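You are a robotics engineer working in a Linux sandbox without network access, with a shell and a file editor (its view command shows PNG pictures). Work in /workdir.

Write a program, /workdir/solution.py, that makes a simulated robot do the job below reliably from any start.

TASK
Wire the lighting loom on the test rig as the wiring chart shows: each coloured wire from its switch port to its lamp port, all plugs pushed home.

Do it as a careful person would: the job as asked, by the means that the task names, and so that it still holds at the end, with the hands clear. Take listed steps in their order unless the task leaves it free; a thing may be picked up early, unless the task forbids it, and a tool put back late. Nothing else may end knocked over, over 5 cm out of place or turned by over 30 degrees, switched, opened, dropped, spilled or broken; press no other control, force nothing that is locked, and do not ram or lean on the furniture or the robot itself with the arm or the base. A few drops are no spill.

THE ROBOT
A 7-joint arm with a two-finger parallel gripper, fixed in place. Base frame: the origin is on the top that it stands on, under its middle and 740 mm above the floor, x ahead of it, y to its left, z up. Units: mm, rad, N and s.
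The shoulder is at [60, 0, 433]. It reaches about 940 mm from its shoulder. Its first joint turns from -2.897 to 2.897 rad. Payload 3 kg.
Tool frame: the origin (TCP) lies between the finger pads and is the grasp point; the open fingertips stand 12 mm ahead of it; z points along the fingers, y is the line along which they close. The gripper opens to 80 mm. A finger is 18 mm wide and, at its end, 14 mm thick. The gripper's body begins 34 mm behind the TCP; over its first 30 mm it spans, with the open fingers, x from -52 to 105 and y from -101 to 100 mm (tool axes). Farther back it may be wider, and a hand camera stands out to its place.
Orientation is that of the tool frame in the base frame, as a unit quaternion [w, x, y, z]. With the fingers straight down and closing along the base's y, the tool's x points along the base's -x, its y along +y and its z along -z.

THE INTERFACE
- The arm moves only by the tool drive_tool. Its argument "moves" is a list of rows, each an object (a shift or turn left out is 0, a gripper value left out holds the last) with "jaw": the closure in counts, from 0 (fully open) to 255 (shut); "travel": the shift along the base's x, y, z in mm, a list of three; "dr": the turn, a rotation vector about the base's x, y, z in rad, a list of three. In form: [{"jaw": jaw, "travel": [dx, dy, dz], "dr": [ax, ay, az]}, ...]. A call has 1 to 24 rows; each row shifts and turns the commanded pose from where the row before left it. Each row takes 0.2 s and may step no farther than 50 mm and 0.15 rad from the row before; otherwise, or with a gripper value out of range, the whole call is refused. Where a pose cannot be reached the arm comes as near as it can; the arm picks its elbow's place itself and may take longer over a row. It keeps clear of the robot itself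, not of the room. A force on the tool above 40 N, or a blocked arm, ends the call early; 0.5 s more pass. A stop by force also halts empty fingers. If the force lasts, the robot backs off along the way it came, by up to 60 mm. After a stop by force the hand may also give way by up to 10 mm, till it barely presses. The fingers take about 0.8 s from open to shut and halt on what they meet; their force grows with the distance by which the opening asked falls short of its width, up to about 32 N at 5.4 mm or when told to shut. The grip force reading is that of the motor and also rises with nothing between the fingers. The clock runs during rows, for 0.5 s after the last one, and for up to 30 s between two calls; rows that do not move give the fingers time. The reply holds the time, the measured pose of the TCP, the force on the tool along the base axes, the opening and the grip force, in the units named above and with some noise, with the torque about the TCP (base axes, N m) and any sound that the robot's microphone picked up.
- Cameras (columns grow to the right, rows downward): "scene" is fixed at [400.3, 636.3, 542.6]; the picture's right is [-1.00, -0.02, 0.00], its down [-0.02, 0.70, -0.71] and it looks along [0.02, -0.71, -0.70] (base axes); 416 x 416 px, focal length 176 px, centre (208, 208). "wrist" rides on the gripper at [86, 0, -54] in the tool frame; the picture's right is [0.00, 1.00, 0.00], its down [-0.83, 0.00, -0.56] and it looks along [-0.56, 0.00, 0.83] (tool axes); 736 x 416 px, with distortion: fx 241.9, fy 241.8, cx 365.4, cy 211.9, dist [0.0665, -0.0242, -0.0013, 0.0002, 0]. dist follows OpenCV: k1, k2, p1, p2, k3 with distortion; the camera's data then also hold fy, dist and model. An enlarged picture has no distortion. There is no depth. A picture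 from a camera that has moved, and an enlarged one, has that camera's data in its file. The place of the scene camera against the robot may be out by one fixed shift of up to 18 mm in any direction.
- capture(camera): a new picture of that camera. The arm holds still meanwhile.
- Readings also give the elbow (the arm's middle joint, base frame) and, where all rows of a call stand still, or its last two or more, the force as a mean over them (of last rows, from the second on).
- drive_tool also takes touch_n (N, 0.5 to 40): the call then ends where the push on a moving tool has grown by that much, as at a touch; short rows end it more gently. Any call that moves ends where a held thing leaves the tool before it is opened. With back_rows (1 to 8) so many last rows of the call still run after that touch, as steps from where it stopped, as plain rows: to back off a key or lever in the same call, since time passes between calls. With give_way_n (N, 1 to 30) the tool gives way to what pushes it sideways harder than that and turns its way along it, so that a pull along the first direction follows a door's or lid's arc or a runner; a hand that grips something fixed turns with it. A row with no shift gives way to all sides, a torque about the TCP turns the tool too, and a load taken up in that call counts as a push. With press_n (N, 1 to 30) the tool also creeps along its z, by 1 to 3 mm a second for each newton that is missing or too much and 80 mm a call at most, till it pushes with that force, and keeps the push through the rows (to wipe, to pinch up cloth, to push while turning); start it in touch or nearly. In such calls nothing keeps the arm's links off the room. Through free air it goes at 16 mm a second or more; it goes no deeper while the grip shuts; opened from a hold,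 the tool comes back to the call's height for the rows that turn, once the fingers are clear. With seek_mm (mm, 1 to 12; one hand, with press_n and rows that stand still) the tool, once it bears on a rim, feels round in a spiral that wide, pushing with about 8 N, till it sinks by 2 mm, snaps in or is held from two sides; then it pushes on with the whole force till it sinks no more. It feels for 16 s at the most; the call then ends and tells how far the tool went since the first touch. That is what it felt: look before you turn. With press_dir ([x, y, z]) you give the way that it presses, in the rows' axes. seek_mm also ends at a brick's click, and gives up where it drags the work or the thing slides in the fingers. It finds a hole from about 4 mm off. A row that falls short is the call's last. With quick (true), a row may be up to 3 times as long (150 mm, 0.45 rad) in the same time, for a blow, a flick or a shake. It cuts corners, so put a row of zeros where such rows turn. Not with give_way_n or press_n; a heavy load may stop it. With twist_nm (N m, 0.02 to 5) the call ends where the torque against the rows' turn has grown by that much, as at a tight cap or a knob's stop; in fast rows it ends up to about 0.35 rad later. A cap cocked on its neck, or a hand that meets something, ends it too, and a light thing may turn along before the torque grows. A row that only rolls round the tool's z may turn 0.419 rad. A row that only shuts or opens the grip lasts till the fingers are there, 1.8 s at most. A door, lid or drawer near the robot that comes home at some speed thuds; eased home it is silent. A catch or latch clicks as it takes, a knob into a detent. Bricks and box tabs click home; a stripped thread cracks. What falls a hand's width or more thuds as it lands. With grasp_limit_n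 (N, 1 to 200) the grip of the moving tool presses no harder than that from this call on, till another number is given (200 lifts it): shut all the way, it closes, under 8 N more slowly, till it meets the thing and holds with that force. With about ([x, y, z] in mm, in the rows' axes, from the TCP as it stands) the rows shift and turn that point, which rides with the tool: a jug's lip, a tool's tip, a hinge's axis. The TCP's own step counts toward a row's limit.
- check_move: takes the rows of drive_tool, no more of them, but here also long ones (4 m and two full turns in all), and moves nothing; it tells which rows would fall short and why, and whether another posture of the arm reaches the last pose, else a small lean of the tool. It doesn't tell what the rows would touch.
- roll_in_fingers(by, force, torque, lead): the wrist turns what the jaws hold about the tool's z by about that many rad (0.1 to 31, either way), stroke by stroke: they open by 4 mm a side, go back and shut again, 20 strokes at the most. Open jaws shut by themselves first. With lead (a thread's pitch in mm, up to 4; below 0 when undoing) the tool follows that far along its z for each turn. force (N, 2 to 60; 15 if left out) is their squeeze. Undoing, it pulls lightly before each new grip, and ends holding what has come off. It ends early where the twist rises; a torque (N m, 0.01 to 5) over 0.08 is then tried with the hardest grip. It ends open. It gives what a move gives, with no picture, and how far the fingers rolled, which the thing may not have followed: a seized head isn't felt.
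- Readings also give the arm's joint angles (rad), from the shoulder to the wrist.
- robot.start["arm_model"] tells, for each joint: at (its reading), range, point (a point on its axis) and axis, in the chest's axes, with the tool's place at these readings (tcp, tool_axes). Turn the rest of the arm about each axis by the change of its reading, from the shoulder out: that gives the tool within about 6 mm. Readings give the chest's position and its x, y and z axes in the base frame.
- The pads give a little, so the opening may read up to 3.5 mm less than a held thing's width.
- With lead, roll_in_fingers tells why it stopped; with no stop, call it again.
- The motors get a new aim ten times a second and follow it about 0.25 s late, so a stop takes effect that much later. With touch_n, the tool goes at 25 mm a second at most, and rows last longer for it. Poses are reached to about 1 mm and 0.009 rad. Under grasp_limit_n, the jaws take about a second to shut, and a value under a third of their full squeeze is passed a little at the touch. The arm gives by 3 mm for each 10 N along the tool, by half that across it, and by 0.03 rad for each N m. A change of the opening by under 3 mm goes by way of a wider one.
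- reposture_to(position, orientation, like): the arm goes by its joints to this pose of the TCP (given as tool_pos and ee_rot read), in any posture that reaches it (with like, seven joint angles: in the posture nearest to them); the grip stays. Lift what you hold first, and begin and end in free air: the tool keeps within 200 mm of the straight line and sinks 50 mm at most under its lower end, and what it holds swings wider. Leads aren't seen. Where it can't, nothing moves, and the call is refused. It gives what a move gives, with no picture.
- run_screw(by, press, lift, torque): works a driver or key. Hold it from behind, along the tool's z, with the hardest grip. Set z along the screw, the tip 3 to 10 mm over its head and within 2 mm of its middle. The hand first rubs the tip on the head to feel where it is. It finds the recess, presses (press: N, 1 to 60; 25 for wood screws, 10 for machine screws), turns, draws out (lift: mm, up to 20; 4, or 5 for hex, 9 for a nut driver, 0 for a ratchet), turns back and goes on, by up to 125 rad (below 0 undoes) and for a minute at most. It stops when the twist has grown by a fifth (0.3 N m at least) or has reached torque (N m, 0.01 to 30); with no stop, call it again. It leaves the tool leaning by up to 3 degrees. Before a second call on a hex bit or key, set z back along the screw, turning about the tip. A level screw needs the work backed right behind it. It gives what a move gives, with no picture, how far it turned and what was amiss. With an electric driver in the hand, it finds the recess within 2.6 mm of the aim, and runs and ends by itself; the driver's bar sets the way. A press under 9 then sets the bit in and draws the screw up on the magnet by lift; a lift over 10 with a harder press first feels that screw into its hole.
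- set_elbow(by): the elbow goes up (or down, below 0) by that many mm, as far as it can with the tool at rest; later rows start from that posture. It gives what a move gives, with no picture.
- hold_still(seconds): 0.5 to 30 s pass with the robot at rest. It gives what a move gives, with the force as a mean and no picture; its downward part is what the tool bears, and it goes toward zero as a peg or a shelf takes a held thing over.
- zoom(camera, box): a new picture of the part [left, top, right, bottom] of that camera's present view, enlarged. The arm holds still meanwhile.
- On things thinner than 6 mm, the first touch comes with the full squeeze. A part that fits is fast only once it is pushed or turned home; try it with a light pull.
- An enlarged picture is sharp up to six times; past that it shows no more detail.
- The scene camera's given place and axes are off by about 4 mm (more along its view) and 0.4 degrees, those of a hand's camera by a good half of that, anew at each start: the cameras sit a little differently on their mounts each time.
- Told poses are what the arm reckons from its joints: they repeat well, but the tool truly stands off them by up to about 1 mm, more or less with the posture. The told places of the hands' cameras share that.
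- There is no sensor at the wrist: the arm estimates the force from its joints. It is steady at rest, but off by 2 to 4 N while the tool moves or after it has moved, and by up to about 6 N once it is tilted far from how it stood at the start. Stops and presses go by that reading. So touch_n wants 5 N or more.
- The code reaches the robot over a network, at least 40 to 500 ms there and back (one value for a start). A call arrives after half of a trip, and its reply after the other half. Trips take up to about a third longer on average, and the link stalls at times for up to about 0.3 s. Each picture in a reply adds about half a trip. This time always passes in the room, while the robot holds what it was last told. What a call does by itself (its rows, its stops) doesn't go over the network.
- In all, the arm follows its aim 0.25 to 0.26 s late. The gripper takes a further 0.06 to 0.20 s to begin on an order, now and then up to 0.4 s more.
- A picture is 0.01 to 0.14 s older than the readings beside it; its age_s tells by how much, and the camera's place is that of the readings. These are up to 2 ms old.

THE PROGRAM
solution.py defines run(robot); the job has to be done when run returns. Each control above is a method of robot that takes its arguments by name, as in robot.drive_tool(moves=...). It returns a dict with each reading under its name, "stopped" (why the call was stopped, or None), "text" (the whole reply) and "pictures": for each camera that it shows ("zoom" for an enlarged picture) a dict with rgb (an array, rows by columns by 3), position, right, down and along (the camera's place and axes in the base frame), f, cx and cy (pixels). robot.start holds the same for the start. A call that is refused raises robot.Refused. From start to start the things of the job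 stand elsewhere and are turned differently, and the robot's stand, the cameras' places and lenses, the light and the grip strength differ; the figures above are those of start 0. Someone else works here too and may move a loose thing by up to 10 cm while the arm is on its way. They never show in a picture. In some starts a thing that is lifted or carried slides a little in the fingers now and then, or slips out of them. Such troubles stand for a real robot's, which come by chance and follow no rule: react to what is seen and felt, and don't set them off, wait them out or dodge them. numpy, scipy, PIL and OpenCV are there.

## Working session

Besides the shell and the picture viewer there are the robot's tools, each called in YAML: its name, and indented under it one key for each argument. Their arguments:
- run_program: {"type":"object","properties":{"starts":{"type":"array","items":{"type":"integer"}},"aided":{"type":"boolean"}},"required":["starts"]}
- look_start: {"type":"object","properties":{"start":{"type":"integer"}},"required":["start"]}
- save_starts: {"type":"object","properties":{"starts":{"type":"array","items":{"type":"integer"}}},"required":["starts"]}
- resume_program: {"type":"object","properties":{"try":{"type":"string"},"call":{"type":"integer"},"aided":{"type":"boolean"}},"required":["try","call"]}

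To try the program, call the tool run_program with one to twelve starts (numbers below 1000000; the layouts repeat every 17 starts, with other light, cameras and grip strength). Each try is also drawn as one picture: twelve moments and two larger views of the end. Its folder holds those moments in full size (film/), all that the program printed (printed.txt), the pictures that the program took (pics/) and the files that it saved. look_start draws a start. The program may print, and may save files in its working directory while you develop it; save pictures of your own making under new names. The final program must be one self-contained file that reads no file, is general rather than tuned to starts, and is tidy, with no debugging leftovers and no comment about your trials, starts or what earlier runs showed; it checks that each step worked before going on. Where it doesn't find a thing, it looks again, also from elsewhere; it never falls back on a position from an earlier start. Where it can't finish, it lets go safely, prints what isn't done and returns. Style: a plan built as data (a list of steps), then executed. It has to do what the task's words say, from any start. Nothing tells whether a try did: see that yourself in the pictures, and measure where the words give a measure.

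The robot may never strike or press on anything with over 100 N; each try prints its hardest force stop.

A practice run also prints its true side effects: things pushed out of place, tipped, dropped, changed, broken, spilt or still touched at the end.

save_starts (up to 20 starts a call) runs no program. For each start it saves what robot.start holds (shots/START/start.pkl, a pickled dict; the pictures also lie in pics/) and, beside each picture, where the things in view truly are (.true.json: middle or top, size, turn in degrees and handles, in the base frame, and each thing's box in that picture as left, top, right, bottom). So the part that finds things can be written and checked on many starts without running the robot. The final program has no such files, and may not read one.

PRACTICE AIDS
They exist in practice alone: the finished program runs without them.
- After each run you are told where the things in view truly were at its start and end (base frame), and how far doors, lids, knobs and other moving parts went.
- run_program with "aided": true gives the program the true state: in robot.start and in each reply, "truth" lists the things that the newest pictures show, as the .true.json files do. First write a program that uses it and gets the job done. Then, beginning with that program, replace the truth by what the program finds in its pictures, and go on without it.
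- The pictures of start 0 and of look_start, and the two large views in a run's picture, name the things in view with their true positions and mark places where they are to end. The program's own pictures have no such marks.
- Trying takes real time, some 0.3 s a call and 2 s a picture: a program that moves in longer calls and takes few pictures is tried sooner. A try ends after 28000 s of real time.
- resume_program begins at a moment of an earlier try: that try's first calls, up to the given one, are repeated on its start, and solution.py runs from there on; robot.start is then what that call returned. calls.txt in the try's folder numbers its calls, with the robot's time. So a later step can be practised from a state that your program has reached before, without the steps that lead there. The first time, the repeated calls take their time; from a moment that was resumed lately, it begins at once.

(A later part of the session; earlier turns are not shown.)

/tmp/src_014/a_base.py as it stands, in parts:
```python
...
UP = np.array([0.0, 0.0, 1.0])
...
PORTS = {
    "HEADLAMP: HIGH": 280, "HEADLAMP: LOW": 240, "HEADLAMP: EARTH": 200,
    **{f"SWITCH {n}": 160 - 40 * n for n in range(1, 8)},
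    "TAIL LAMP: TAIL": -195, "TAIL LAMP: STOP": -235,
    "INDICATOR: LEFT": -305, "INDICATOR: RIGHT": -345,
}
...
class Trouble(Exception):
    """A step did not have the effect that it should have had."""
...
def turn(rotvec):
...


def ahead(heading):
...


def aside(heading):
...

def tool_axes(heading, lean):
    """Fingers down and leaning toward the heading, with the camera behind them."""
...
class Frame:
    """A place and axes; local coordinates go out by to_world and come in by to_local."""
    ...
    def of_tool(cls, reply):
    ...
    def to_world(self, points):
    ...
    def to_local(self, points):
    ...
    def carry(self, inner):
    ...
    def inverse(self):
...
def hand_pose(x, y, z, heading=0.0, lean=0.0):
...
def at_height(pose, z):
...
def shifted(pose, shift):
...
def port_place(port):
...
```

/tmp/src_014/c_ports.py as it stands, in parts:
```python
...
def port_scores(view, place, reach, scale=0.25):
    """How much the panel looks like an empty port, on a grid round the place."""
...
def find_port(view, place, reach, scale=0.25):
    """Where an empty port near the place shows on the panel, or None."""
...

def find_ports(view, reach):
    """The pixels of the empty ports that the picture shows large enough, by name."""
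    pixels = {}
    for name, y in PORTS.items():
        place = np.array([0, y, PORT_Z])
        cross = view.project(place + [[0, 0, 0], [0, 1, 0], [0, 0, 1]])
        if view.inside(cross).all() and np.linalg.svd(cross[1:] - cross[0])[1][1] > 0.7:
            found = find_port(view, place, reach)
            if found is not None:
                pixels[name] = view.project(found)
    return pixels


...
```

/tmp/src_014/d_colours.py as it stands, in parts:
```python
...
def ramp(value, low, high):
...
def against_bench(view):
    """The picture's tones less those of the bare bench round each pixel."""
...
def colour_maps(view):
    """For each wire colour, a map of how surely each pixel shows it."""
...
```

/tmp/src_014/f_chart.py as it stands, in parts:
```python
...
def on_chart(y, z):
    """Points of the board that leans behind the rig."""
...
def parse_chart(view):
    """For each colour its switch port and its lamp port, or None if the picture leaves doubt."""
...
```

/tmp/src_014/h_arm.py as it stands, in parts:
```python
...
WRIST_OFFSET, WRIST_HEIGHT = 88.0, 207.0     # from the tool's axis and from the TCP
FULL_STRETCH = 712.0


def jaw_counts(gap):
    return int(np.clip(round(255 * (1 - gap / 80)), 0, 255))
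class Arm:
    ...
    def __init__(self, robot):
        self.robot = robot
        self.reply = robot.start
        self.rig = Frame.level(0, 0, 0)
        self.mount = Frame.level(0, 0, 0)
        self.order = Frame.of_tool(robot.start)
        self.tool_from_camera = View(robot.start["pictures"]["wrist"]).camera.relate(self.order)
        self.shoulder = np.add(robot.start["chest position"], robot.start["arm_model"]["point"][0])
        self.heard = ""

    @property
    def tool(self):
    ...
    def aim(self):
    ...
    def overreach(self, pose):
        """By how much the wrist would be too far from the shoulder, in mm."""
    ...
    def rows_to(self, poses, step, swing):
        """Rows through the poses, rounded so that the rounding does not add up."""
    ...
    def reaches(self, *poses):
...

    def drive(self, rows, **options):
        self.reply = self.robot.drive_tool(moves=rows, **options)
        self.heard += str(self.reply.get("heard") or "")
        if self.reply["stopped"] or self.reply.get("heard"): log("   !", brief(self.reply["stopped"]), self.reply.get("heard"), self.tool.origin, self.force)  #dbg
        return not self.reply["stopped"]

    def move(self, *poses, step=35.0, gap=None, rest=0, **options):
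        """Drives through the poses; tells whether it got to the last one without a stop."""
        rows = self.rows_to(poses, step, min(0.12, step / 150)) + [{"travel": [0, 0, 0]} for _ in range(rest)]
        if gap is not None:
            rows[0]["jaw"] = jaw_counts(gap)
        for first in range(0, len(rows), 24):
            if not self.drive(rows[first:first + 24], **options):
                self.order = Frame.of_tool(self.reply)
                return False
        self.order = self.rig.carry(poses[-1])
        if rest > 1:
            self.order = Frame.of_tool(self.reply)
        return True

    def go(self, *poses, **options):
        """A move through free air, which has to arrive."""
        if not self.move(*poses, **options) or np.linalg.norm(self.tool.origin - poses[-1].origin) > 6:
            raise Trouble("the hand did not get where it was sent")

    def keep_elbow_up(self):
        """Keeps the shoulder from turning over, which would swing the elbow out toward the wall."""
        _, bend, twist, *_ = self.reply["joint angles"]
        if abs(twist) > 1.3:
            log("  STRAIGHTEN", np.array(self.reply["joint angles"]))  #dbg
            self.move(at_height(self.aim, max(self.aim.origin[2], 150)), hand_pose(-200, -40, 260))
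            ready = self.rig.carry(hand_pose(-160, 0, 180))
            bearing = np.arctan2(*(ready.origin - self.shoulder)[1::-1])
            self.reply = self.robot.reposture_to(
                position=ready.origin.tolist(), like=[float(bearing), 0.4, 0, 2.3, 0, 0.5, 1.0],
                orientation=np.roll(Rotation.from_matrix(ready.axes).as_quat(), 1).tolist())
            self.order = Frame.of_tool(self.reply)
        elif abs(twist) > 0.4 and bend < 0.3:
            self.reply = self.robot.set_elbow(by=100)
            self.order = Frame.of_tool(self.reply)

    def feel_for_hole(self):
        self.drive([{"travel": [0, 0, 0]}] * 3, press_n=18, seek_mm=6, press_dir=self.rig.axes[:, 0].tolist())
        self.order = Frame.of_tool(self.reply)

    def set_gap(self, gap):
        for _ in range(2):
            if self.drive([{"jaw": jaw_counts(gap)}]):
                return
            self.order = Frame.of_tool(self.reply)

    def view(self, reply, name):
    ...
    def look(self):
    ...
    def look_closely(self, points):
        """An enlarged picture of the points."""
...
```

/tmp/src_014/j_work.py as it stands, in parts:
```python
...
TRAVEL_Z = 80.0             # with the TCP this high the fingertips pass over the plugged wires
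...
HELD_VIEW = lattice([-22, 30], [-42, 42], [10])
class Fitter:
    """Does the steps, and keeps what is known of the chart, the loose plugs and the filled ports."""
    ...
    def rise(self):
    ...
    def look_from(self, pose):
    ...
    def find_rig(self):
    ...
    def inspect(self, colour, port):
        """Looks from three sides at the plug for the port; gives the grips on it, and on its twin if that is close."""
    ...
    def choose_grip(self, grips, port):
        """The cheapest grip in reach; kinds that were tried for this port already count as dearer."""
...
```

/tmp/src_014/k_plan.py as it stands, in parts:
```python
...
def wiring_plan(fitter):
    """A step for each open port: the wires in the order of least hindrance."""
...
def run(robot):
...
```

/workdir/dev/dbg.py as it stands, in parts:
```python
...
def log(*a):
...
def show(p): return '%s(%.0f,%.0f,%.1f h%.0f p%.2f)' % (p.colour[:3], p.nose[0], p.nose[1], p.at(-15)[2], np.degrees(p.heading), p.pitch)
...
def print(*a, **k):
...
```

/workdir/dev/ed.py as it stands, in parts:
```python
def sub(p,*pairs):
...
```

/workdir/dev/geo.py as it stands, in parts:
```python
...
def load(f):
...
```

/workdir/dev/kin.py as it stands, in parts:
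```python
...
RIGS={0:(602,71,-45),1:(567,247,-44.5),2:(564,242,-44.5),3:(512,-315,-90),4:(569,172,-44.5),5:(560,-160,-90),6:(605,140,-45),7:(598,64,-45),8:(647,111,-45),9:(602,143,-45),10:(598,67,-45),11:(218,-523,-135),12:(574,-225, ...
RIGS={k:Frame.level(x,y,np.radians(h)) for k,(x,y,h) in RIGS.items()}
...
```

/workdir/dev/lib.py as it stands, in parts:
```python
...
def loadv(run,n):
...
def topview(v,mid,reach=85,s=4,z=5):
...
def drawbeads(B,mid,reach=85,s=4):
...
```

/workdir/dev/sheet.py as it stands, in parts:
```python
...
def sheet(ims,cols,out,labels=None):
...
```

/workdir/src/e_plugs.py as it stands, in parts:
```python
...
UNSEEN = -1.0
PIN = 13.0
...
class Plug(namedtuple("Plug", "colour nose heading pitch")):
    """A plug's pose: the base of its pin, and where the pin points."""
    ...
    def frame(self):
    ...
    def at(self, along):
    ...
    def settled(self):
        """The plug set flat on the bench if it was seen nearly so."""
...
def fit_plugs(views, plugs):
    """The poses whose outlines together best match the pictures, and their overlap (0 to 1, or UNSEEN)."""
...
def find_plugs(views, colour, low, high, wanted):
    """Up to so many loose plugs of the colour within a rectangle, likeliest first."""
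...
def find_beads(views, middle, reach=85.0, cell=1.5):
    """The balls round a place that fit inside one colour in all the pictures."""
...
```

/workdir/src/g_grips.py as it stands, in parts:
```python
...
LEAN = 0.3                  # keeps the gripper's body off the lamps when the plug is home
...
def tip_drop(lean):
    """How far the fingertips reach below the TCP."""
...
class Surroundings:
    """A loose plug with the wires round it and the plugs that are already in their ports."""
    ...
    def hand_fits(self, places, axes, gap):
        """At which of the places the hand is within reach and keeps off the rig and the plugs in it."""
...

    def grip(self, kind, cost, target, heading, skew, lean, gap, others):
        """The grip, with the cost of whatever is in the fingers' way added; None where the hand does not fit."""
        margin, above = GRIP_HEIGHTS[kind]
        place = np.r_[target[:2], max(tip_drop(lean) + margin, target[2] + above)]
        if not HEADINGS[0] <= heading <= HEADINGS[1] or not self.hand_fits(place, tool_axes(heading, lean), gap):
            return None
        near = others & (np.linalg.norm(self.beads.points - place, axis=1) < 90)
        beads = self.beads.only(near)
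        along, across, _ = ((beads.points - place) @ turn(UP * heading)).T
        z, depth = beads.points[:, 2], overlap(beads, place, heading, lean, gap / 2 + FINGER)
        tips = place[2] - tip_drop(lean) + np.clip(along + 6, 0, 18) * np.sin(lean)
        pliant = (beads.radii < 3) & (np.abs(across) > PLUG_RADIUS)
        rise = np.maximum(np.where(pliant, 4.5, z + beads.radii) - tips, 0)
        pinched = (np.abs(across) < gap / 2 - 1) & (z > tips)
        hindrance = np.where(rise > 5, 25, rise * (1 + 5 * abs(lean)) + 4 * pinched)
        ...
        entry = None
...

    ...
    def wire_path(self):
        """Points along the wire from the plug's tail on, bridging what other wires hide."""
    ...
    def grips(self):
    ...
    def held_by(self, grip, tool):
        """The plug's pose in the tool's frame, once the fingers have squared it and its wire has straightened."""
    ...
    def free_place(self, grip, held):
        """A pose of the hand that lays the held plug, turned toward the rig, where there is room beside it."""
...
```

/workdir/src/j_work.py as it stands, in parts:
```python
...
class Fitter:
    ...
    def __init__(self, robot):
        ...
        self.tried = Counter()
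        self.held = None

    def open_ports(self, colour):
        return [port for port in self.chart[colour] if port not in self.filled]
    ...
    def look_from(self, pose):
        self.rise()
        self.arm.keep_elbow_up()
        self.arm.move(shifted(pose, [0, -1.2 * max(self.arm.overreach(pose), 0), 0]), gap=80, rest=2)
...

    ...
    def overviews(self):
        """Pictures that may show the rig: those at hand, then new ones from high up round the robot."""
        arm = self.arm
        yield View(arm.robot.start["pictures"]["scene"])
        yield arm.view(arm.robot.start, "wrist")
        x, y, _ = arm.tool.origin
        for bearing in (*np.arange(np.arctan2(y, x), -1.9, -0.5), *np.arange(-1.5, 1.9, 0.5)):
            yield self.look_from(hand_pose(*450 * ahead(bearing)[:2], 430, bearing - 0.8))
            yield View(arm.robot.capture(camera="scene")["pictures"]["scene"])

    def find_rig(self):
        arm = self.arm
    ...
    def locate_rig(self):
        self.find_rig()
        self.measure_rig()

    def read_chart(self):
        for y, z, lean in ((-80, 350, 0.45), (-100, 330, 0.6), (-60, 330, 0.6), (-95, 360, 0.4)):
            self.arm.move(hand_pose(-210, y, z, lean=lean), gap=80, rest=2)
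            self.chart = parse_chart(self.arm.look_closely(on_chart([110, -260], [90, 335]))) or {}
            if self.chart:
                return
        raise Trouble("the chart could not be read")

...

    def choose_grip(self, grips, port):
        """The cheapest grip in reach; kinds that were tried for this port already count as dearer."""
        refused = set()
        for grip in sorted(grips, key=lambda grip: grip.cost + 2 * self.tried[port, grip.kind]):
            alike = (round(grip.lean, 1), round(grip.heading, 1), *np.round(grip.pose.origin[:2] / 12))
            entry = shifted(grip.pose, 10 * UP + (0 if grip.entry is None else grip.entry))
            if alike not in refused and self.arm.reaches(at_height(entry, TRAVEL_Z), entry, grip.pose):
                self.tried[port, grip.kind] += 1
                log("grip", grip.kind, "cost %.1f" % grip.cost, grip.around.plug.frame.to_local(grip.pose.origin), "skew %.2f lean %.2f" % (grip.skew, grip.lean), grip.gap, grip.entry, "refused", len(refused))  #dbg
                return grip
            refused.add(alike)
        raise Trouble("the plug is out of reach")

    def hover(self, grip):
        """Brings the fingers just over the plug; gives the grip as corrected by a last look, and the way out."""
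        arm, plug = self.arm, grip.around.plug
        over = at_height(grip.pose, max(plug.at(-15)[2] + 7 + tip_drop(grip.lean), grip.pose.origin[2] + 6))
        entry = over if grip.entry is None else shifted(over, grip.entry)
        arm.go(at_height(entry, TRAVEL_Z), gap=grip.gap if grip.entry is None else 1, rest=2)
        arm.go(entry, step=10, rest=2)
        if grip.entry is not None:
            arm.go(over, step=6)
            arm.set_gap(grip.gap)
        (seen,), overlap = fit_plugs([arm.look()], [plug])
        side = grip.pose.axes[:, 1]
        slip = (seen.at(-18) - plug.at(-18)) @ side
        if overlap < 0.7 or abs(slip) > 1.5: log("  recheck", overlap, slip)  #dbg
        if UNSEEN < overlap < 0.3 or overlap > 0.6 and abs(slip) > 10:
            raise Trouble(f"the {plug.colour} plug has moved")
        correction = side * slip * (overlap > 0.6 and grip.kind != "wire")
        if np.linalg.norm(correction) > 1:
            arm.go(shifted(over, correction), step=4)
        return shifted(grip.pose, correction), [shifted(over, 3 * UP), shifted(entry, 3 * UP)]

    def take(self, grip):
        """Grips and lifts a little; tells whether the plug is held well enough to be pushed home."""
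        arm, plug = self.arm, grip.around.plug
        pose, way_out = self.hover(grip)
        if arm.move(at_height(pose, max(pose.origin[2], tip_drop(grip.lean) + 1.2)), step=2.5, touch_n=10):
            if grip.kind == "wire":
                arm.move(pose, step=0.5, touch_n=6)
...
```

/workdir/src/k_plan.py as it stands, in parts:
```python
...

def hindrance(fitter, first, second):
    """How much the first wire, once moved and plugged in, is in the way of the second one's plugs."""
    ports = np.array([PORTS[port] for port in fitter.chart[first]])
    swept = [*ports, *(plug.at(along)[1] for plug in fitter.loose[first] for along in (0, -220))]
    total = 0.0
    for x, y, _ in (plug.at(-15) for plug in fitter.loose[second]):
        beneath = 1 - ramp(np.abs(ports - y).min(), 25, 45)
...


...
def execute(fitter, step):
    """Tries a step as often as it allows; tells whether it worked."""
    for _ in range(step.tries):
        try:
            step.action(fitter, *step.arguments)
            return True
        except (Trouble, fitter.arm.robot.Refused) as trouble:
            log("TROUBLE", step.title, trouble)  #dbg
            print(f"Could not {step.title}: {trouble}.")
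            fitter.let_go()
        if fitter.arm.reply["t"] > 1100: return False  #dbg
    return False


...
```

View /tmp/a.png

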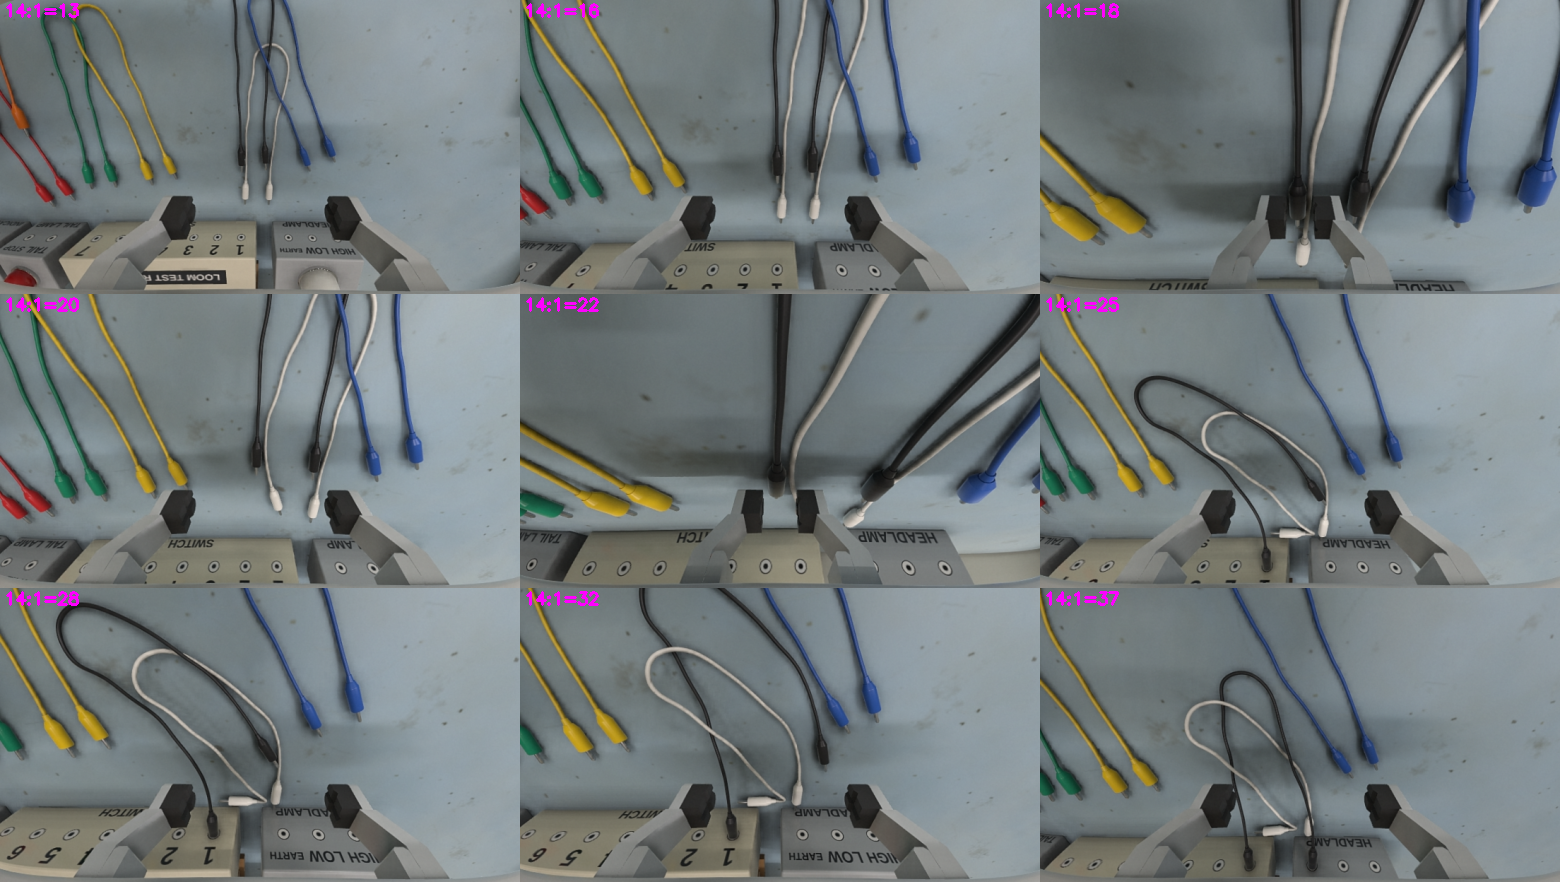

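```bash
cd /workdir && cp /tmp/src_014/e_plugs.py src/e_plugs.py && cd dev && cat > e.py <<'E'
from ed import sub
s=open('/workdir/src/h_arm.py').read()
a=s.index('    def keep_elbow_up'); b=s.index('    def feel_for_hole')
s=s[:a]+'''    def swing_to(self, pose):
        """Goes by the joints to a pose high over the bench, with the elbow up and the wrist not turned over."""
        goal = self.rig.carry(pose)
        bearing = np.arctan2(*(goal.origin - self.shoulder)[1::-1])
        self.note(self.robot.reposture_to(
            position=goal.origin.tolist(), like=[float(bearing), 0.4, 0, 2.3, 0, 0.5, 1.0],
            orientation=np.roll(Rotation.from_matrix(goal.axes).as_quat(), 1).tolist()))
        self.order = Frame.of_tool(self.reply)

    def keep_posture(self):
        """Undoes a turned-over shoulder, which swings the elbow toward the wall, or wrist, which costs reach."""
        _, bend, twist, _, wrist, *_ = self.reply["joint angles"]
        if abs(twist) > 1.3 or abs(wrist) > 1.9:
            log("  STRAIGHTEN", np.array(self.reply["joint angles"]))  #dbg
            self.move(at_height(self.aim, max(self.aim.origin[2], 120)), shifted(READY, [0, -60, 20]))
            self.swing_to(READY)
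        elif abs(twist) > 0.4 and bend < 0.3:
            self.note(self.robot.set_elbow(by=100))
            self.order = Frame.of_tool(self.reply)

'''+s[b:]
open('/workdir/src/h_arm.py','w').write(s)
sub('h_arm.py',
('FULL_STRETCH = 712.0\n','FULL_STRETCH = 712.0\nREADY = hand_pose(-160, 0, 180)\nSOFT_GRIP, FULL_GRIP = 7, 200\n'),
('        self.heard = ""\n','        self.heard = Counter()\n'),
('''    def drive(self, rows, **options):
        self.reply = self.robot.drive_tool(moves=rows, **options)
        self.heard += str(self.reply.get("heard") or "")
''','''    def note(self, reply):
        """Keeps the reply and counts its sounds: a plug snaps as it comes home, and pops as it comes out."""
        self.reply = reply
        self.heard.update({sound: str(reply.get("heard")).count(sound) for sound in ("snap", "pop")})

    def drive(self, rows, **options):
        self.note(self.robot.drive_tool(moves=rows, **options))
'''),
('''    def go(self, *poses, **options):
        """A move through free air, which has to arrive."""
        if not self.move(*poses, **options) or np.linalg.norm(self.tool.origin - poses[-1].origin) > 6:
            raise Trouble("the hand did not get where it was sent")
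''','''    def arrives(self, *poses, **options):
        """A move through free air; tells whether the arm could follow it to its end."""
        if not self.move(*poses, **options):
            raise Trouble("the hand was stopped on its way")
        if np.linalg.norm(self.tool.origin - poses[-1].origin) < 5:
            return True
        log("  SHORT", poses[-1].origin, self.tool.origin, np.array(self.reply["joint angles"]))  #dbg
        self.order = Frame.of_tool(self.reply)
        return False

    def go(self, *poses, **options):
        if not self.arrives(*poses, **options):
            raise Trouble("the hand did not get where it was sent")
'''),
('''    def set_gap(self, gap):
        for _ in range(2):
            if self.drive([{"jaw": jaw_counts(gap)}]):
                return
            self.order = Frame.of_tool(self.reply)
''','''    def set_gap(self, gap, limit=FULL_GRIP):
        for _ in range(2):
            if self.drive([{"jaw": jaw_counts(gap)}], grasp_limit_n=limit):
                return
            self.order = Frame.of_tool(self.reply)

    def shut(self, gap=0.0):
        """Closes the fingers slowly till they meet something, then squeezes."""
        self.set_gap(gap, SOFT_GRIP)
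        log("  soft", self.opening, self.force)  #dbg
        self.set_gap(gap)
'''))
sub('c_ports.py',
('''def find_ports(view, reach):''','''def port_is_open(view, port):
    """Whether the port shows with no plug in it and no wire across it."""
    return port_scores(view, port_place(port), 3).max() > 0.7


def find_ports(view, reach):'''))
s=open('/workdir/src/j_work.py').read()
a=s.index('    def choose_grip')
s=s[:a]+'''    def choose_grip(self, grips, port):
        """The cheapest grip in reach; kinds that were tried for this port already count as dearer."""
        refused = set()
        for grip in sorted(grips, key=lambda grip: grip.cost + 2.5 * self.tried[port, grip.kind]):
            alike = (round(grip.lean, 1), round(grip.heading, 1), *np.round(grip.pose.origin[:2] / 12))
            entry = shifted(grip.pose, 10 * UP + (0 if grip.entry is None else grip.entry))
            way = at_height(entry, TRAVEL_Z), entry, grip.pose, shifted(grip.pose, [0, -10, 0])
            if alike not in refused and self.arm.reaches(*way):
                self.tried[port, grip.kind] += 1
                log("grip", grip.kind, "cost %.1f" % grip.cost, grip.around.plug.frame.to_local(grip.pose.origin), "skew %.2f lean %.2f" % (grip.skew, grip.lean), grip.gap, grip.entry, "refused", len(refused))  #dbg
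                return grip
            refused.add(alike)
        raise Trouble("the plug is out of reach")

    def hover(self, grip):
        """Brings the fingers just over the plug; gives the grip as corrected by a last look, and the way out."""
        arm, plug = self.arm, grip.around.plug
        over = at_height(grip.pose, max(plug.at(-15)[2] + 7 + tip_drop(grip.lean), grip.pose.origin[2] + 6))
        entry = over if grip.entry is None else shifted(over, grip.entry)
        arm.go(at_height(entry, TRAVEL_Z), gap=grip.gap if grip.entry is None else 1, rest=2)
        arm.go(entry, step=10, rest=2)
        if grip.entry is not None:
            arm.go(over, step=6)
            arm.set_gap(grip.gap)
        (seen,), likeness = fit_plugs([arm.look()], [plug])
        side = grip.pose.axes[:, 1]
        slip = (seen.at(-18) - plug.at(-18)) @ side
        if likeness < 0.7 or abs(slip) > 1.5: log("  recheck", likeness, slip)  #dbg
        if UNSEEN < likeness < 0.3 or likeness > 0.6 and abs(slip) > 10:
            raise Trouble(f"the {plug.colour} plug has moved")
        correction = side * slip * (likeness > 0.6 and grip.kind != "wire")
        if np.linalg.norm(correction) > 1:
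            arm.go(shifted(over, correction), step=4)
        return shifted(grip.pose, correction), grip.around.way_out(grip, over.origin + correction, entry.origin)

    def take(self, grip):
        """Grips and lifts a little; tells whether the plug is held well enough to be pushed home."""
        arm = self.arm
        pose, way_out = self.hover(grip)
        if arm.move(at_height(pose, max(pose.origin[2], tip_drop(grip.lean) + 1.2)), step=2.5, touch_n=10):
            if grip.kind == "wire":
                arm.move(pose, step=0.5, touch_n=6)
        short = arm.tool.origin[2] - pose.origin[2]
        log("  down", arm.tool.origin - pose.origin, arm.force)  #dbg
        if short > 5:
            raise Trouble("a finger came down on something")
        if short > 1.3:
            arm.move(shifted(pose, (short + 0.5) * UP))
        arm.shut(0.4 if grip.kind == "wire" else 0)
        log("  shut", arm.opening, arm.tool.origin - pose.origin, arm.force)  #dbg
        if arm.opening < 0.9:
            raise Trouble(f"the fingers missed the {grip.around.plug.colour} plug")
        self.held = grip.around.held_by(grip, arm.tool)
        arm.go(*way_out, step=7, swing=0.1)
        return grip.kind == "leaning" and short < 1.6 and 9.3 < arm.opening < 11.2

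    def lay_down(self, pose):
        arm = self.arm
        arm.move(at_height(pose, max(arm.aim.origin[2], pose.origin[2] + 16)), shifted(pose, 12 * UP), step=10, rest=2)
        arm.move(pose, step=2, touch_n=7)
        arm.set_gap(max(arm.opening + 8, 14))
        self.loose[self.colour].append(Plug(self.colour, arm.tool.carry(self.held).origin, 0.0, 0.0))
        log("  LAID", show(self.loose[self.colour][-1]))  #dbg
        self.held = None
        self.rise()

    def fetch(self, colour, port):
        """Gets the plug into the fingers, first moving it to a free place if it lies in a crowd."""
        self.colour = colour
        for _ in range(4):
            grip = self.choose_grip(self.inspect(colour, port), port)
            ready = self.take(grip)
            self.loose[colour] = [plug for plug in self.loose[colour]
                                  if np.linalg.norm((plug.nose - grip.around.plug.nose)[:2]) > 1]
            if ready:
                return
            self.lay_down(grip.around.free_place(grip, self.held))
        raise Trouble(f"no good grip was had on the {colour} plug")

    # Plugging it in

    def go_over(self, port, held, standoff):
        """Goes over the place before a port; gives the hand's pose with the plug home.

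        The hand rolls about the pin where the port is very far from the robot or very near.
        """
        arm = self.arm
        self.rise()
        for roll in np.arange(0, 0.46, 0.05) if PORTS[port] > 0 else np.arange(0, -0.41, -0.1):
            home = Frame(port_place(port), turn([roll, 0, 0])).carry(held.inverse())
            front, beyond = shifted(home, [-standoff, -8, -3]), shifted(home, [6, -4, 0])
            if arm.overreach(beyond) < -12 + 15 * roll and arm.reaches(at_height(front, TRAVEL_Z), front, beyond):
                above = at_height(shifted(home, [-standoff, 0, 0]), TRAVEL_Z)
                if arm.arrives(above, step=18) and (PORTS[port] > -220 or arm.reaches(front, beyond)):
                    if roll: log("  roll", roll, np.array(arm.reply["joint angles"]))  #dbg
                    return home
        raise Trouble(f"{port} is out of reach")

    def push(self, home):
        """Pushes the plug in, feeling for the hole if the pin meets its rim; tells whether it snapped home."""
        arm = self.arm
        snaps = arm.heard["snap"]
        arm.move(shifted(home, [5.5, 0, 0]), step=2, touch_n=22)
        if arm.heard["snap"] == snaps and arm.opening > 8:
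            log("  no snap", arm.tool.origin - home.origin, arm.force)  #dbg
            if arm.tool.origin[0] < home.origin[0] - 6:
                arm.move(shifted(arm.tool, [-2, 0, 0]), step=3)
                arm.feel_for_hole()
            else:
                arm.move(shifted(arm.tool, [0.5, 0, 0]))
                arm.move(shifted(home, [11, 0, 0]), step=2, touch_n=22)
        log("  pushed", arm.heard["snap"] > snaps, arm.tool.origin - home.origin, arm.force, arm.opening)  #dbg
        return arm.heard["snap"] > snaps

    def leave_plugged(self, port):
        arm = self.arm
        arm.move(shifted(arm.tool, [0.5, 0, 0]))
        arm.set_gap(19)
        self.held = None
        self.filled.add(port)
        arm.move(shifted(arm.aim, -34 * arm.aim.axes[:, 2]), step=12)

    def shake_off(self):
        """Draws the held plug back and dips its pin, so that a wire that lies across it slides off."""
        arm = self.arm
        log("  SHAKE")  #dbg
        x, y, _ = arm.aim.origin
        back = shifted(arm.aim, [-70 - x, 0, 0])
        level = hand_pose(-135, np.clip(y, -210, 130), TRAVEL_Z, lean=LEAN)
        dipped = hand_pose(-150, level.origin[1], TRAVEL_Z - 5, lean=-0.7)
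        arm.go(back, step=8)
        arm.move(at_height(back, TRAVEL_Z), level, dipped, shifted(dipped, [-50, 0, 0]), step=18)
        arm.move(shifted(level, [-65, 0, 10]), step=18)

    def connect(self, colour, port):
        arm = self.arm
        log("=====", colour, port, arm.reply["t"], np.array(arm.reply["joint angles"]))  #dbg
        self.fetch(colour, port)
        for last_try in (False, True):
            home = self.go_over(port, self.held, 42)
            arm.go(shifted(home, [-42, 0, -2]), step=10, rest=2)
            if not 9 < arm.opening < 11.5:
                raise Trouble(f"the {colour} plug has slipped")
            if port_is_open(arm.look_closely(arm.tool.to_world(HELD_VIEW)), port) or last_try:
                arm.go(shifted(home, [-PIN - 7, 0, 0]), step=8, rest=1)
                if self.push(home):
                    return self.leave_plugged(port)
            if not last_try:
                self.shake_off()
        raise Trouble("the plug did not snap home")

    # Finishing

    def reseat(self, colour, port, short):
        """Grips a plug that stands in its port anew, draws it back a little and pushes it home again."""
        arm = self.arm
        log("  RESEAT", port, short)  #dbg
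        held = hand_pose(-22, 0, 8, lean=0.35).inverse()
        arm.keep_posture()
        home = self.go_over(port, held, 12 + short)
        start = shifted(home, [-short, 0, 0])
        arm.set_gap(20)
        arm.go(start, step=5, touch_n=12)
        arm.shut()
        self.filled.remove(port)
        if arm.opening < 8:
            raise Trouble(f"there is no plug in {port}")
        self.colour, self.held = colour, held
        pops = arm.heard["pop"]
        arm.move(shifted(home, [-max(short, 8), 0, 0]), step=2)
        arm.heard["pop"] = pops
        if not self.push(home):
            raise Trouble("the plug did not snap home")
        self.leave_plugged(port)

    def check_ports(self):
        """Looks at all the ports, forgets those that are empty and reseats plugs that may have come loose."""
        stations = np.arange(-240, 300, 96)
        views = [self.look_from(hand_pose(-50, y, 120, lean=-0.1)) for y in stations]
        pops, standing = self.arm.heard.pop("pop", 0), []
        for colour, ports in self.chart.items():
            for port in self.filled.intersection(ports):
                nearest = [views[k] for k in np.argsort(np.abs(stations - PORTS[port]))[:2]]
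                (plug,), likeness = fit_plugs(nearest, [Plug(colour, port_place(port), 0.0, 0.0)])
                log("check", port, likeness, plug.at(-28) - port_place(port) + [28, 0, 0], [round(float(port_scores(v, port_place(port), 3).max()), 2) for v in nearest])  #dbg
                if likeness < 0.5 and any(find_port(view, port_place(port), 3) is not None for view in nearest):
                    self.filled.remove(port)
                    pops -= 1
                else:
                    standing.append((colour, port, np.clip(-28 - plug.at(-28)[0], 0, PIN), likeness))
        doubtful = [entry for entry in standing if entry[2] > 2.5 or UNSEEN < entry[3] < 0.35]
        for colour, port, short, likeness in standing if pops > 0 else doubtful:
            attempt(self, f"reseat the {colour} plug in {port}", Fitter.reseat, colour, port, short * (likeness > 0.6))

    def let_go(self):
        """Lays down whatever is held, and lifts the hand clear."""
        arm = self.arm
        if self.held is not None and arm.opening > 0.9:
            x, y, _ = arm.tool.origin
            arm.move(shifted(arm.aim, [min(-75 - x, 0), 0, 0]), step=8)
            self.lay_down(hand_pose(min(x, -100), np.clip(y, -270, 170), 18, lean=0.25))
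        self.held = None
        if arm.opening < 12:
            arm.set_gap(arm.opening + 8)
        self.rise()

    def park(self):
        self.let_go()
        self.arm.keep_posture()
        self.arm.go(READY, gap=80)


def attempt(fitter, title, action, *arguments):
    """Does the action; if it goes wrong, says why and frees the hand. Tells whether it worked."""
    try:
        action(fitter, *arguments)
        return True
    except (Trouble, fitter.arm.robot.Refused) as trouble:
        log("TROUBLE", title, trouble)  #dbg
        print(f"Could not {title}: {trouble}.")
        fitter.let_go()
        return False


'''
open('/workdir/src/j_work.py','w').write(s)
sub('j_work.py',
('        self.held = None\n\n    def open_ports','        self.colour = None      # of the plug in hand\n        self.held = None        # its pose in the tool\'s frame\n\n    def open_ports'),
('self.arm.keep_elbow_up()','self.arm.keep_posture()'),
('''        self.find_rig()
''','''        self.find_rig()
        self.arm.swing_to(READY)
'''),
('''        for y, z, lean in ((-80, 350, 0.45), (-100, 330, 0.6), (-60, 330, 0.6), (-95, 360, 0.4)):
            self.arm.move(hand_pose(-210, y, z, lean=lean), gap=80, rest=2)
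            self.chart = parse_chart(self.arm.look_closely(on_chart([110, -260], [90, 335]))) or {}
            if self.chart:
                return
''','''        arm = self.arm
        arm.move(READY)
        for y, z, lean in ((-80, 350, 0.45), (-100, 330, 0.6), (-60, 330, 0.6), (-95, 360, 0.4)):
            arm.swing_to(hand_pose(-210, y, z, lean=lean))
            arm.move(arm.aim, gap=80, rest=2)
            self.chart = parse_chart(arm.look_closely(on_chart([110, -260], [90, 335]))) or {}
            if self.chart:
                return arm.swing_to(READY)
'''))
sub('h_arm.py',
('def move(self, *poses, step=35.0, gap=None, rest=0, **options):','def move(self, *poses, step=35.0, swing=None, gap=None, rest=0, **options):'),
('rows = self.rows_to(poses, step, min(0.12, step / 150)) + [{"travel": [0, 0, 0]} for _ in range(rest)]',
 'rows = self.rows_to(poses, step, swing or min(0.12, step / 150)) + [{"travel": [0, 0, 0]}] * rest'))
sub('g_grips.py',
('''    def grip(self, kind,''','''    def way_out(self, grip, over, entry):
        """The poses that bring the plug out from under the wires, with its pin kept low where there is room."""
        places = np.array([over, entry]) + 3 * UP
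        upright = tool_axes(grip.heading, 0)
        dip = grip.kind == "leaning" and grip.entry is not None and self.hand_fits(places, upright, 11).all()
        return [Frame(place, upright if dip else grip.pose.axes) for place in places]

    def grip(self, kind,'''))
sub('k_plan.py',
('''def hindrance(fitter, first, second):
    """How much the first wire, once moved and plugged in, is in the way of the second one's plugs."""
''','''def dragging(first, second):
    """How likely a wire with the first plugs is to drag one with the second plugs up against the rig."""
    if not first or not second:
        return 0.0
    lines = [np.vstack([plug.at(np.arange(-230, 1, 10)) for plug in plugs])[:, :2] for plugs in (first, second)]
    distance = np.linalg.norm(lines[0][:, None] - lines[1], axis=-1).min()
    lead = max(plug.nose[0] for plug in second) - max(plug.nose[0] for plug in first)
    return 10 * ramp(-distance, -40, -20) * ramp(lead, -5, 50)


def hindrance(fitter, first, second):
    """How much harder the second wire's plugs are to get at once the first wire is moved and plugged in."""
'''),
('    total = 0.0\n','    total = dragging(fitter.loose[first], fitter.loose[second])\n'),
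('''    for _ in range(step.tries):
        try:
            step.action(fitter, *step.arguments)
            return True
        except (Trouble, fitter.arm.robot.Refused) as trouble:
            log("TROUBLE", step.title, trouble)  #dbg
            print(f"Could not {step.title}: {trouble}.")
            fitter.let_go()
        if fitter.arm.reply["t"] > 1100: return False  #dbg
    return False
''','''    return any(attempt(fitter, step.title, step.action, *step.arguments) for _ in range(step.tries))
'''))
E
python3 e.py && cat > t.py <<'E'
from kin import *
A=pickle.load(open('allplugs.pk','rb')) if 0 else None
import __main__
A=pickle.load(open('allplugs.pk','rb')); print(type(A),str(A[0])[:300])
E
python3 t.py
```

```text
<class 'list'> [('red', array([ -56.2 , -212.94,    4.9 ]), np.float64(-0.0006863949364471055), np.float64(0.0035101337465986513)), ('red', array([ -56.95, -169.42,    5.23]), np.float64(0.07234813225074516), np.float64(0.024715069965343364)), ('orange', array([ -77.31, -343.81,    5.03]), np.float64(-0.5391702087
```

```bash
cd /workdir/dev && cat > order.py <<'E'
from kin import *
A=pickle.load(open('allplugs.pk','rb'))
CH={'black':('SWITCH 1','HEADLAMP: EARTH'),'blue':('SWITCH 2','HEADLAMP: HIGH'),'yellow':('SWITCH 3','TAIL LAMP: TAIL'),'white':('SWITCH 4','HEADLAMP: LOW'),'green':('SWITCH 5','INDICATOR: LEFT'),'red':('SWITCH 6','TAIL LAMP: STOP'),'orange':('SWITCH 7','INDICATOR: RIGHT')}
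class R: pass
def fitter(i):
    r=R(); r.start=pickle.load(open(f'/workdir/shots/{i%17}/start.pkl','rb')); f=Fitter(r); f.arm.rig=RIGS[i%17]; f.chart=CH; return f
if __name__=='__main__':
  for i in range(17):
    f=fitter(i)
    for p in A[i]: f.loose[p[0]].append(Plug(*p))
    print(i,' '.join('%s%d'%(s.arguments[0][:3],-max(p.nose[0] for p in f.loose[s.arguments[0]])) for s in wiring_plan(f)[:-1:2]))
E
python3 order.py; cat > gt.py <<'E'
from order import *
def test(run,n,colour,ysel,filled=(),top=3):
    f=fitter(int(run.split(':')[1])); V=[loadv(run,k) for k in (n-2,n-1,n)]
    mid=V[1].tool.origin+[20,0,0]
    P=find_plugs(V,colour,mid-150,mid+150,2); p=min(P,key=lambda p:abs(p.nose[1]-ysel))
    t=time.time(); c=np.minimum(p.at(-35),[-80,999,999]); B=find_beads(V,c); t1=time.time()
    S=Surroundings(p.settled(),B,[q for q in PORTS if any(q.endswith(x) for x in filled)],f.arm); G=sorted(S.grips(),key=lambda g:g.cost)
    print(run,n,show(p),len(G),'time %.1f %.1f'%(t1-t,time.time()-t1))
    im=drawbeads(B,c); px=lambda q:(int((q[1]-c[1]+85)*4),int((q[0]-c[0]+85)*4))
    for q in S.wire_path(): cv2.circle(im,px(q),3,(0,255,255),-1)
    seen=set()
    for g in G:
        if g.kind in seen: continue
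        seen.add(g.kind); h=S.held_by(g,g.pose); fp=S.free_place(g,h); e=fp.carry(h)
        print('   ',g.kind,'%.1f'%g.cost,g.pose.origin,'h%.2f sk%.2f l%.2f'%(g.heading,g.skew,g.lean),g.gap,g.entry,'->',e.origin,e.axes[:2,0])
        if len(seen)==1:
            for sg in (1,-1): cv2.polylines(im,[np.array([px(g.pose.origin+a*ahead(g.heading)+sg*b*aside(g.heading)) for a,b in((9,g.gap/2),(9,g.gap/2+14),(-9,g.gap/2+14),(-9,g.gap/2))])],True,(255,0,255),2)
            if g.kind!='leaning': cv2.line(im,px(e.origin),px(e.to_world([-36,0,0])),(0,255,255),3)
    return [cv2.resize(x,(390,390),interpolation=cv2.INTER_AREA) for x in(topview(V[1],c),im)]
if __name__=='__main__':
    ims=[]
    for a in sys.argv[1:]:
        r,n,c,y,*fl=a.split(','); ims+=test(r,int(n),c,float(y),fl)
    sheet(ims,4,'/tmp/a.png',['']*len(ims))
E
python3 gt.py 14:1,97,white,133,1,2,EARTH,LOW,HIGH,3 14:1,17,black,121 14:1,21,black,96 14:1,109,green,-110,3,6,7,TAIL,STOP 14:4,82,red,-233,TAIL,LEFT,5 14:4,47,white,54,1,2,3
```

```text
0 bla31 blu37 red56 yel58 whi65 gre95 ora60
1 red48 ora178 yel93 whi52 bla117 blu119 gre86
2 whi39 bla47 blu63 ora64 gre60 red75 yel84
3 bla27 whi50 blu59 yel49 gre76 red144 ora68
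4 yel33 whi46 blu187 bla28 red57 gre123 ora89
5 whi43 gre30 blu58 bla110 yel99 red138 ora121
6 ora56 blu56 gre68 red59 yel75 bla83 whi83
7 ora153 red66 yel55 whi38 blu156 bla159 gre76
8 red45 yel67 ora50 whi36 bla114 blu73 gre89
9 bla30 whi30 red34 yel78 blu129 ora44 gre50
10 bla37 blu108 yel43 whi112 gre64 red98 ora55
11 ora78 bla62 red91 blu101 yel45 whi84 gre96
12 blu34 bla118 whi54 red33 yel80 gre91 ora80
13 bla31 blu130 red44 yel50 whi112 gre58 ora77
14 whi50 blu59 bla113 ora51 red141 yel66 gre87
15 bla45 red32 yel33 whi95 blu151 ora115 gre110
16 red67 yel60 blu37 ora42 gre140 whi102 bla61
14:1 97 whi(-18,133,7.6 h-89 p-0.08) 0 time 0.6 0.0
14:1 17 bla(-118,121,5.1 h1 p0.01) 331 time 0.7 0.3
    shallow 4.7 [-136.    120.84   16.3 ] h0.02 sk0.00 l0.00 20.0 [0. 0. 0.] -> [-126.     96.89    7.5 ] [ 1. -0.]
    upright 7.1 [-136.    120.84   13.2 ] h0.02 sk0.00 l0.00 16.0 [0. 0. 0.] -> [-126.     96.89    9.3 ] [ 1. -0.]
    leaning 7.8 [-139.    120.78   15.32] h0.02 sk0.00 l0.30 16.0 [0. 0. 0.] -> [-126.     96.89    9.3 ] [ 1. -0.]
    wire 11.8 [-176.5   119.52   12.3 ] h0.00 sk0.00 l0.00 12 None -> [-150.     96.89   10.2 ] [1. 0.]
14:1 21 bla(-129,95,5.6 h-0 p0.06) 322 time 0.6 0.3
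    shallow 5.1 [-147.34   93.58   16.3 ] h-0.00 sk0.00 l0.00 20.0 [0. 0. 0.] -> [-129.34   71.57    7.5 ] [1. 0.]
    upright 8.0 [-139.34   95.54   13.2 ] h-0.00 sk0.00 l0.00 20.0 [0. 0. 0.] -> [-129.34   71.57    9.3 ] [1. 0.]
    leaning 10.9 [-150.34   93.59   15.32] h-0.00 sk0.00 l0.30 20.0 [0. 0. 0.] -> [-129.34   71.57    9.3 ] [1. 0.]
    wire 11.7 [-184.77   96.16   12.3 ] h-0.06 sk0.00 l0.00 12 None -> [-161.34   71.57   10.2 ] [ 1. -0.]
14:1 109 gre(-71,-110,5.8 h-29 p0.02) 250 time 0.6 0.8
    leaning 2.6 [ -89.33 -100.12   15.32] h-0.50 sk0.00 l0.30 20.0 [-28.  32.   0.] -> [-93.08 -59.02   9.3 ] [ 1. -0.]
    shallow 6.0 [ -86.7  -101.57   16.3 ] h-0.50 sk0.00 l0.00 20.0 [-8. 24.  0.] -> [-93.08 -59.02   7.5 ] [ 1. -0.]
    wire 7.4 [-117.59  -84.76   12.3 ] h-0.47 sk0.00 l0.00 12 None -> [-105.08  -67.02   10.2 ] [1. 0.]
    upright 12.1 [ -86.7  -101.57   13.2 ] h-0.50 sk0.00 l0.00 20.0 [-8. 24.  0.] -> [-93.08 -59.02   9.3 ] [ 1. -0.]
14:4 82 red(-10,-233,7.4 h92 p0.12) 0 time 0.6 0.0
14:4 47 whi(-44,54,6.9 h-38 p0.03) 54 time 0.6 0.2
    wire 9.9 [-117.    113.15   37.3 ] h-0.53 sk0.00 l0.00 12 [ 0. 16.  0.] -> [-108.97   55.48    7.5 ] [1. 0.]
    leaning 16.4 [-60.72  67.13  15.32] h0.04 sk0.70 l0.30 36.8 [-16.  -8.   0.] -> [-108.97   55.48    9.3 ] [ 1. -0.]
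```

View /tmp/a.png

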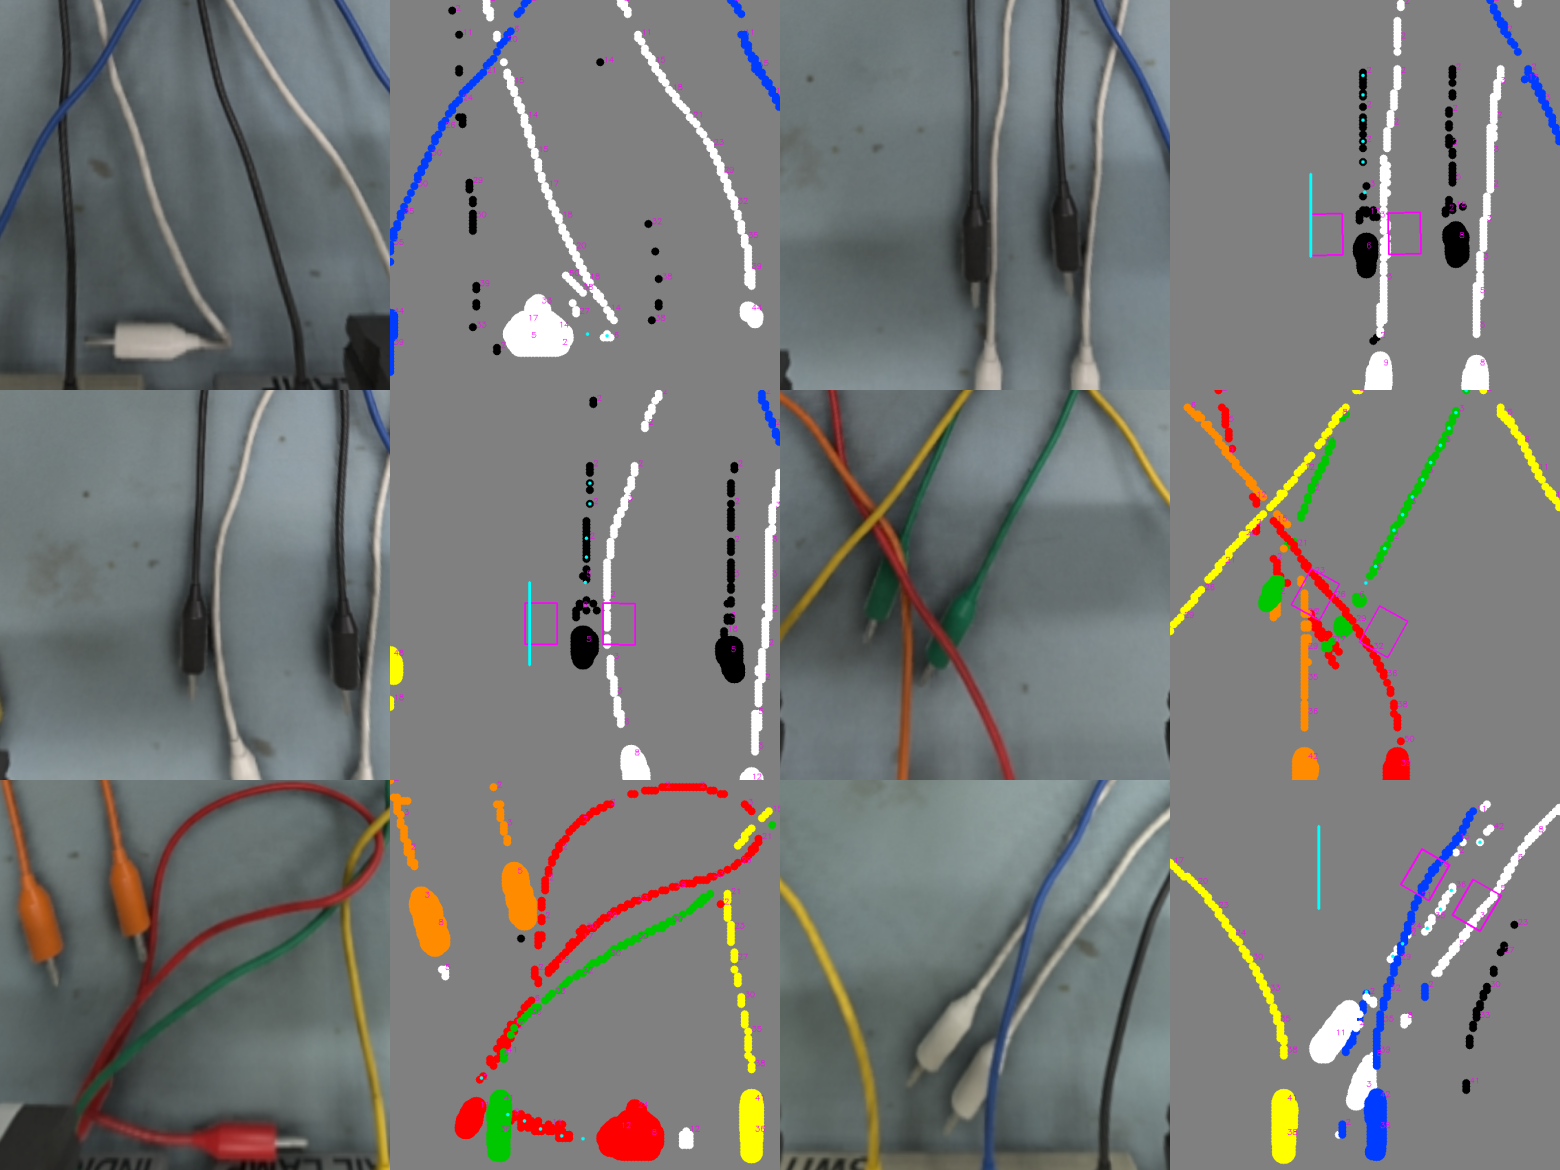

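```bash
cd /workdir/dev && cat > t.py <<'E'
from lib import *
ims=[];lab=[]
for r,n in (('14:1',96),('14:7',88),('14:3',100),('14:5',94),('14:12',110)):
    v=loadv(r,n); sh=against_bench(v); b,red,ye=np.moveaxis(sh,-1,0); m=colour_maps(v)
    plain=1-ramp(np.hypot(red-.1,ye-.1),.15,.3)
    fringe=ndimage.maximum_filter(m['red']+m['orange']+m['yellow'],7)
    new=ndimage.grey_closing(plain*ramp(-b+(1-fringe)*np.clip(1.2*(red+ye),0,.25),.55,.85),3)
    ims+=[cv2.resize(x,(520,294),interpolation=cv2.INTER_AREA) for x in (v.rgb.astype(np.uint8),*[np.dstack([np.uint8(255-255*k)]*3) for k in (m['black'],new)])]; lab+=[r,'','']
sheet(ims,3,'/tmp/a.png',lab)
E
python3 t.py
```

```text
(no output)
```

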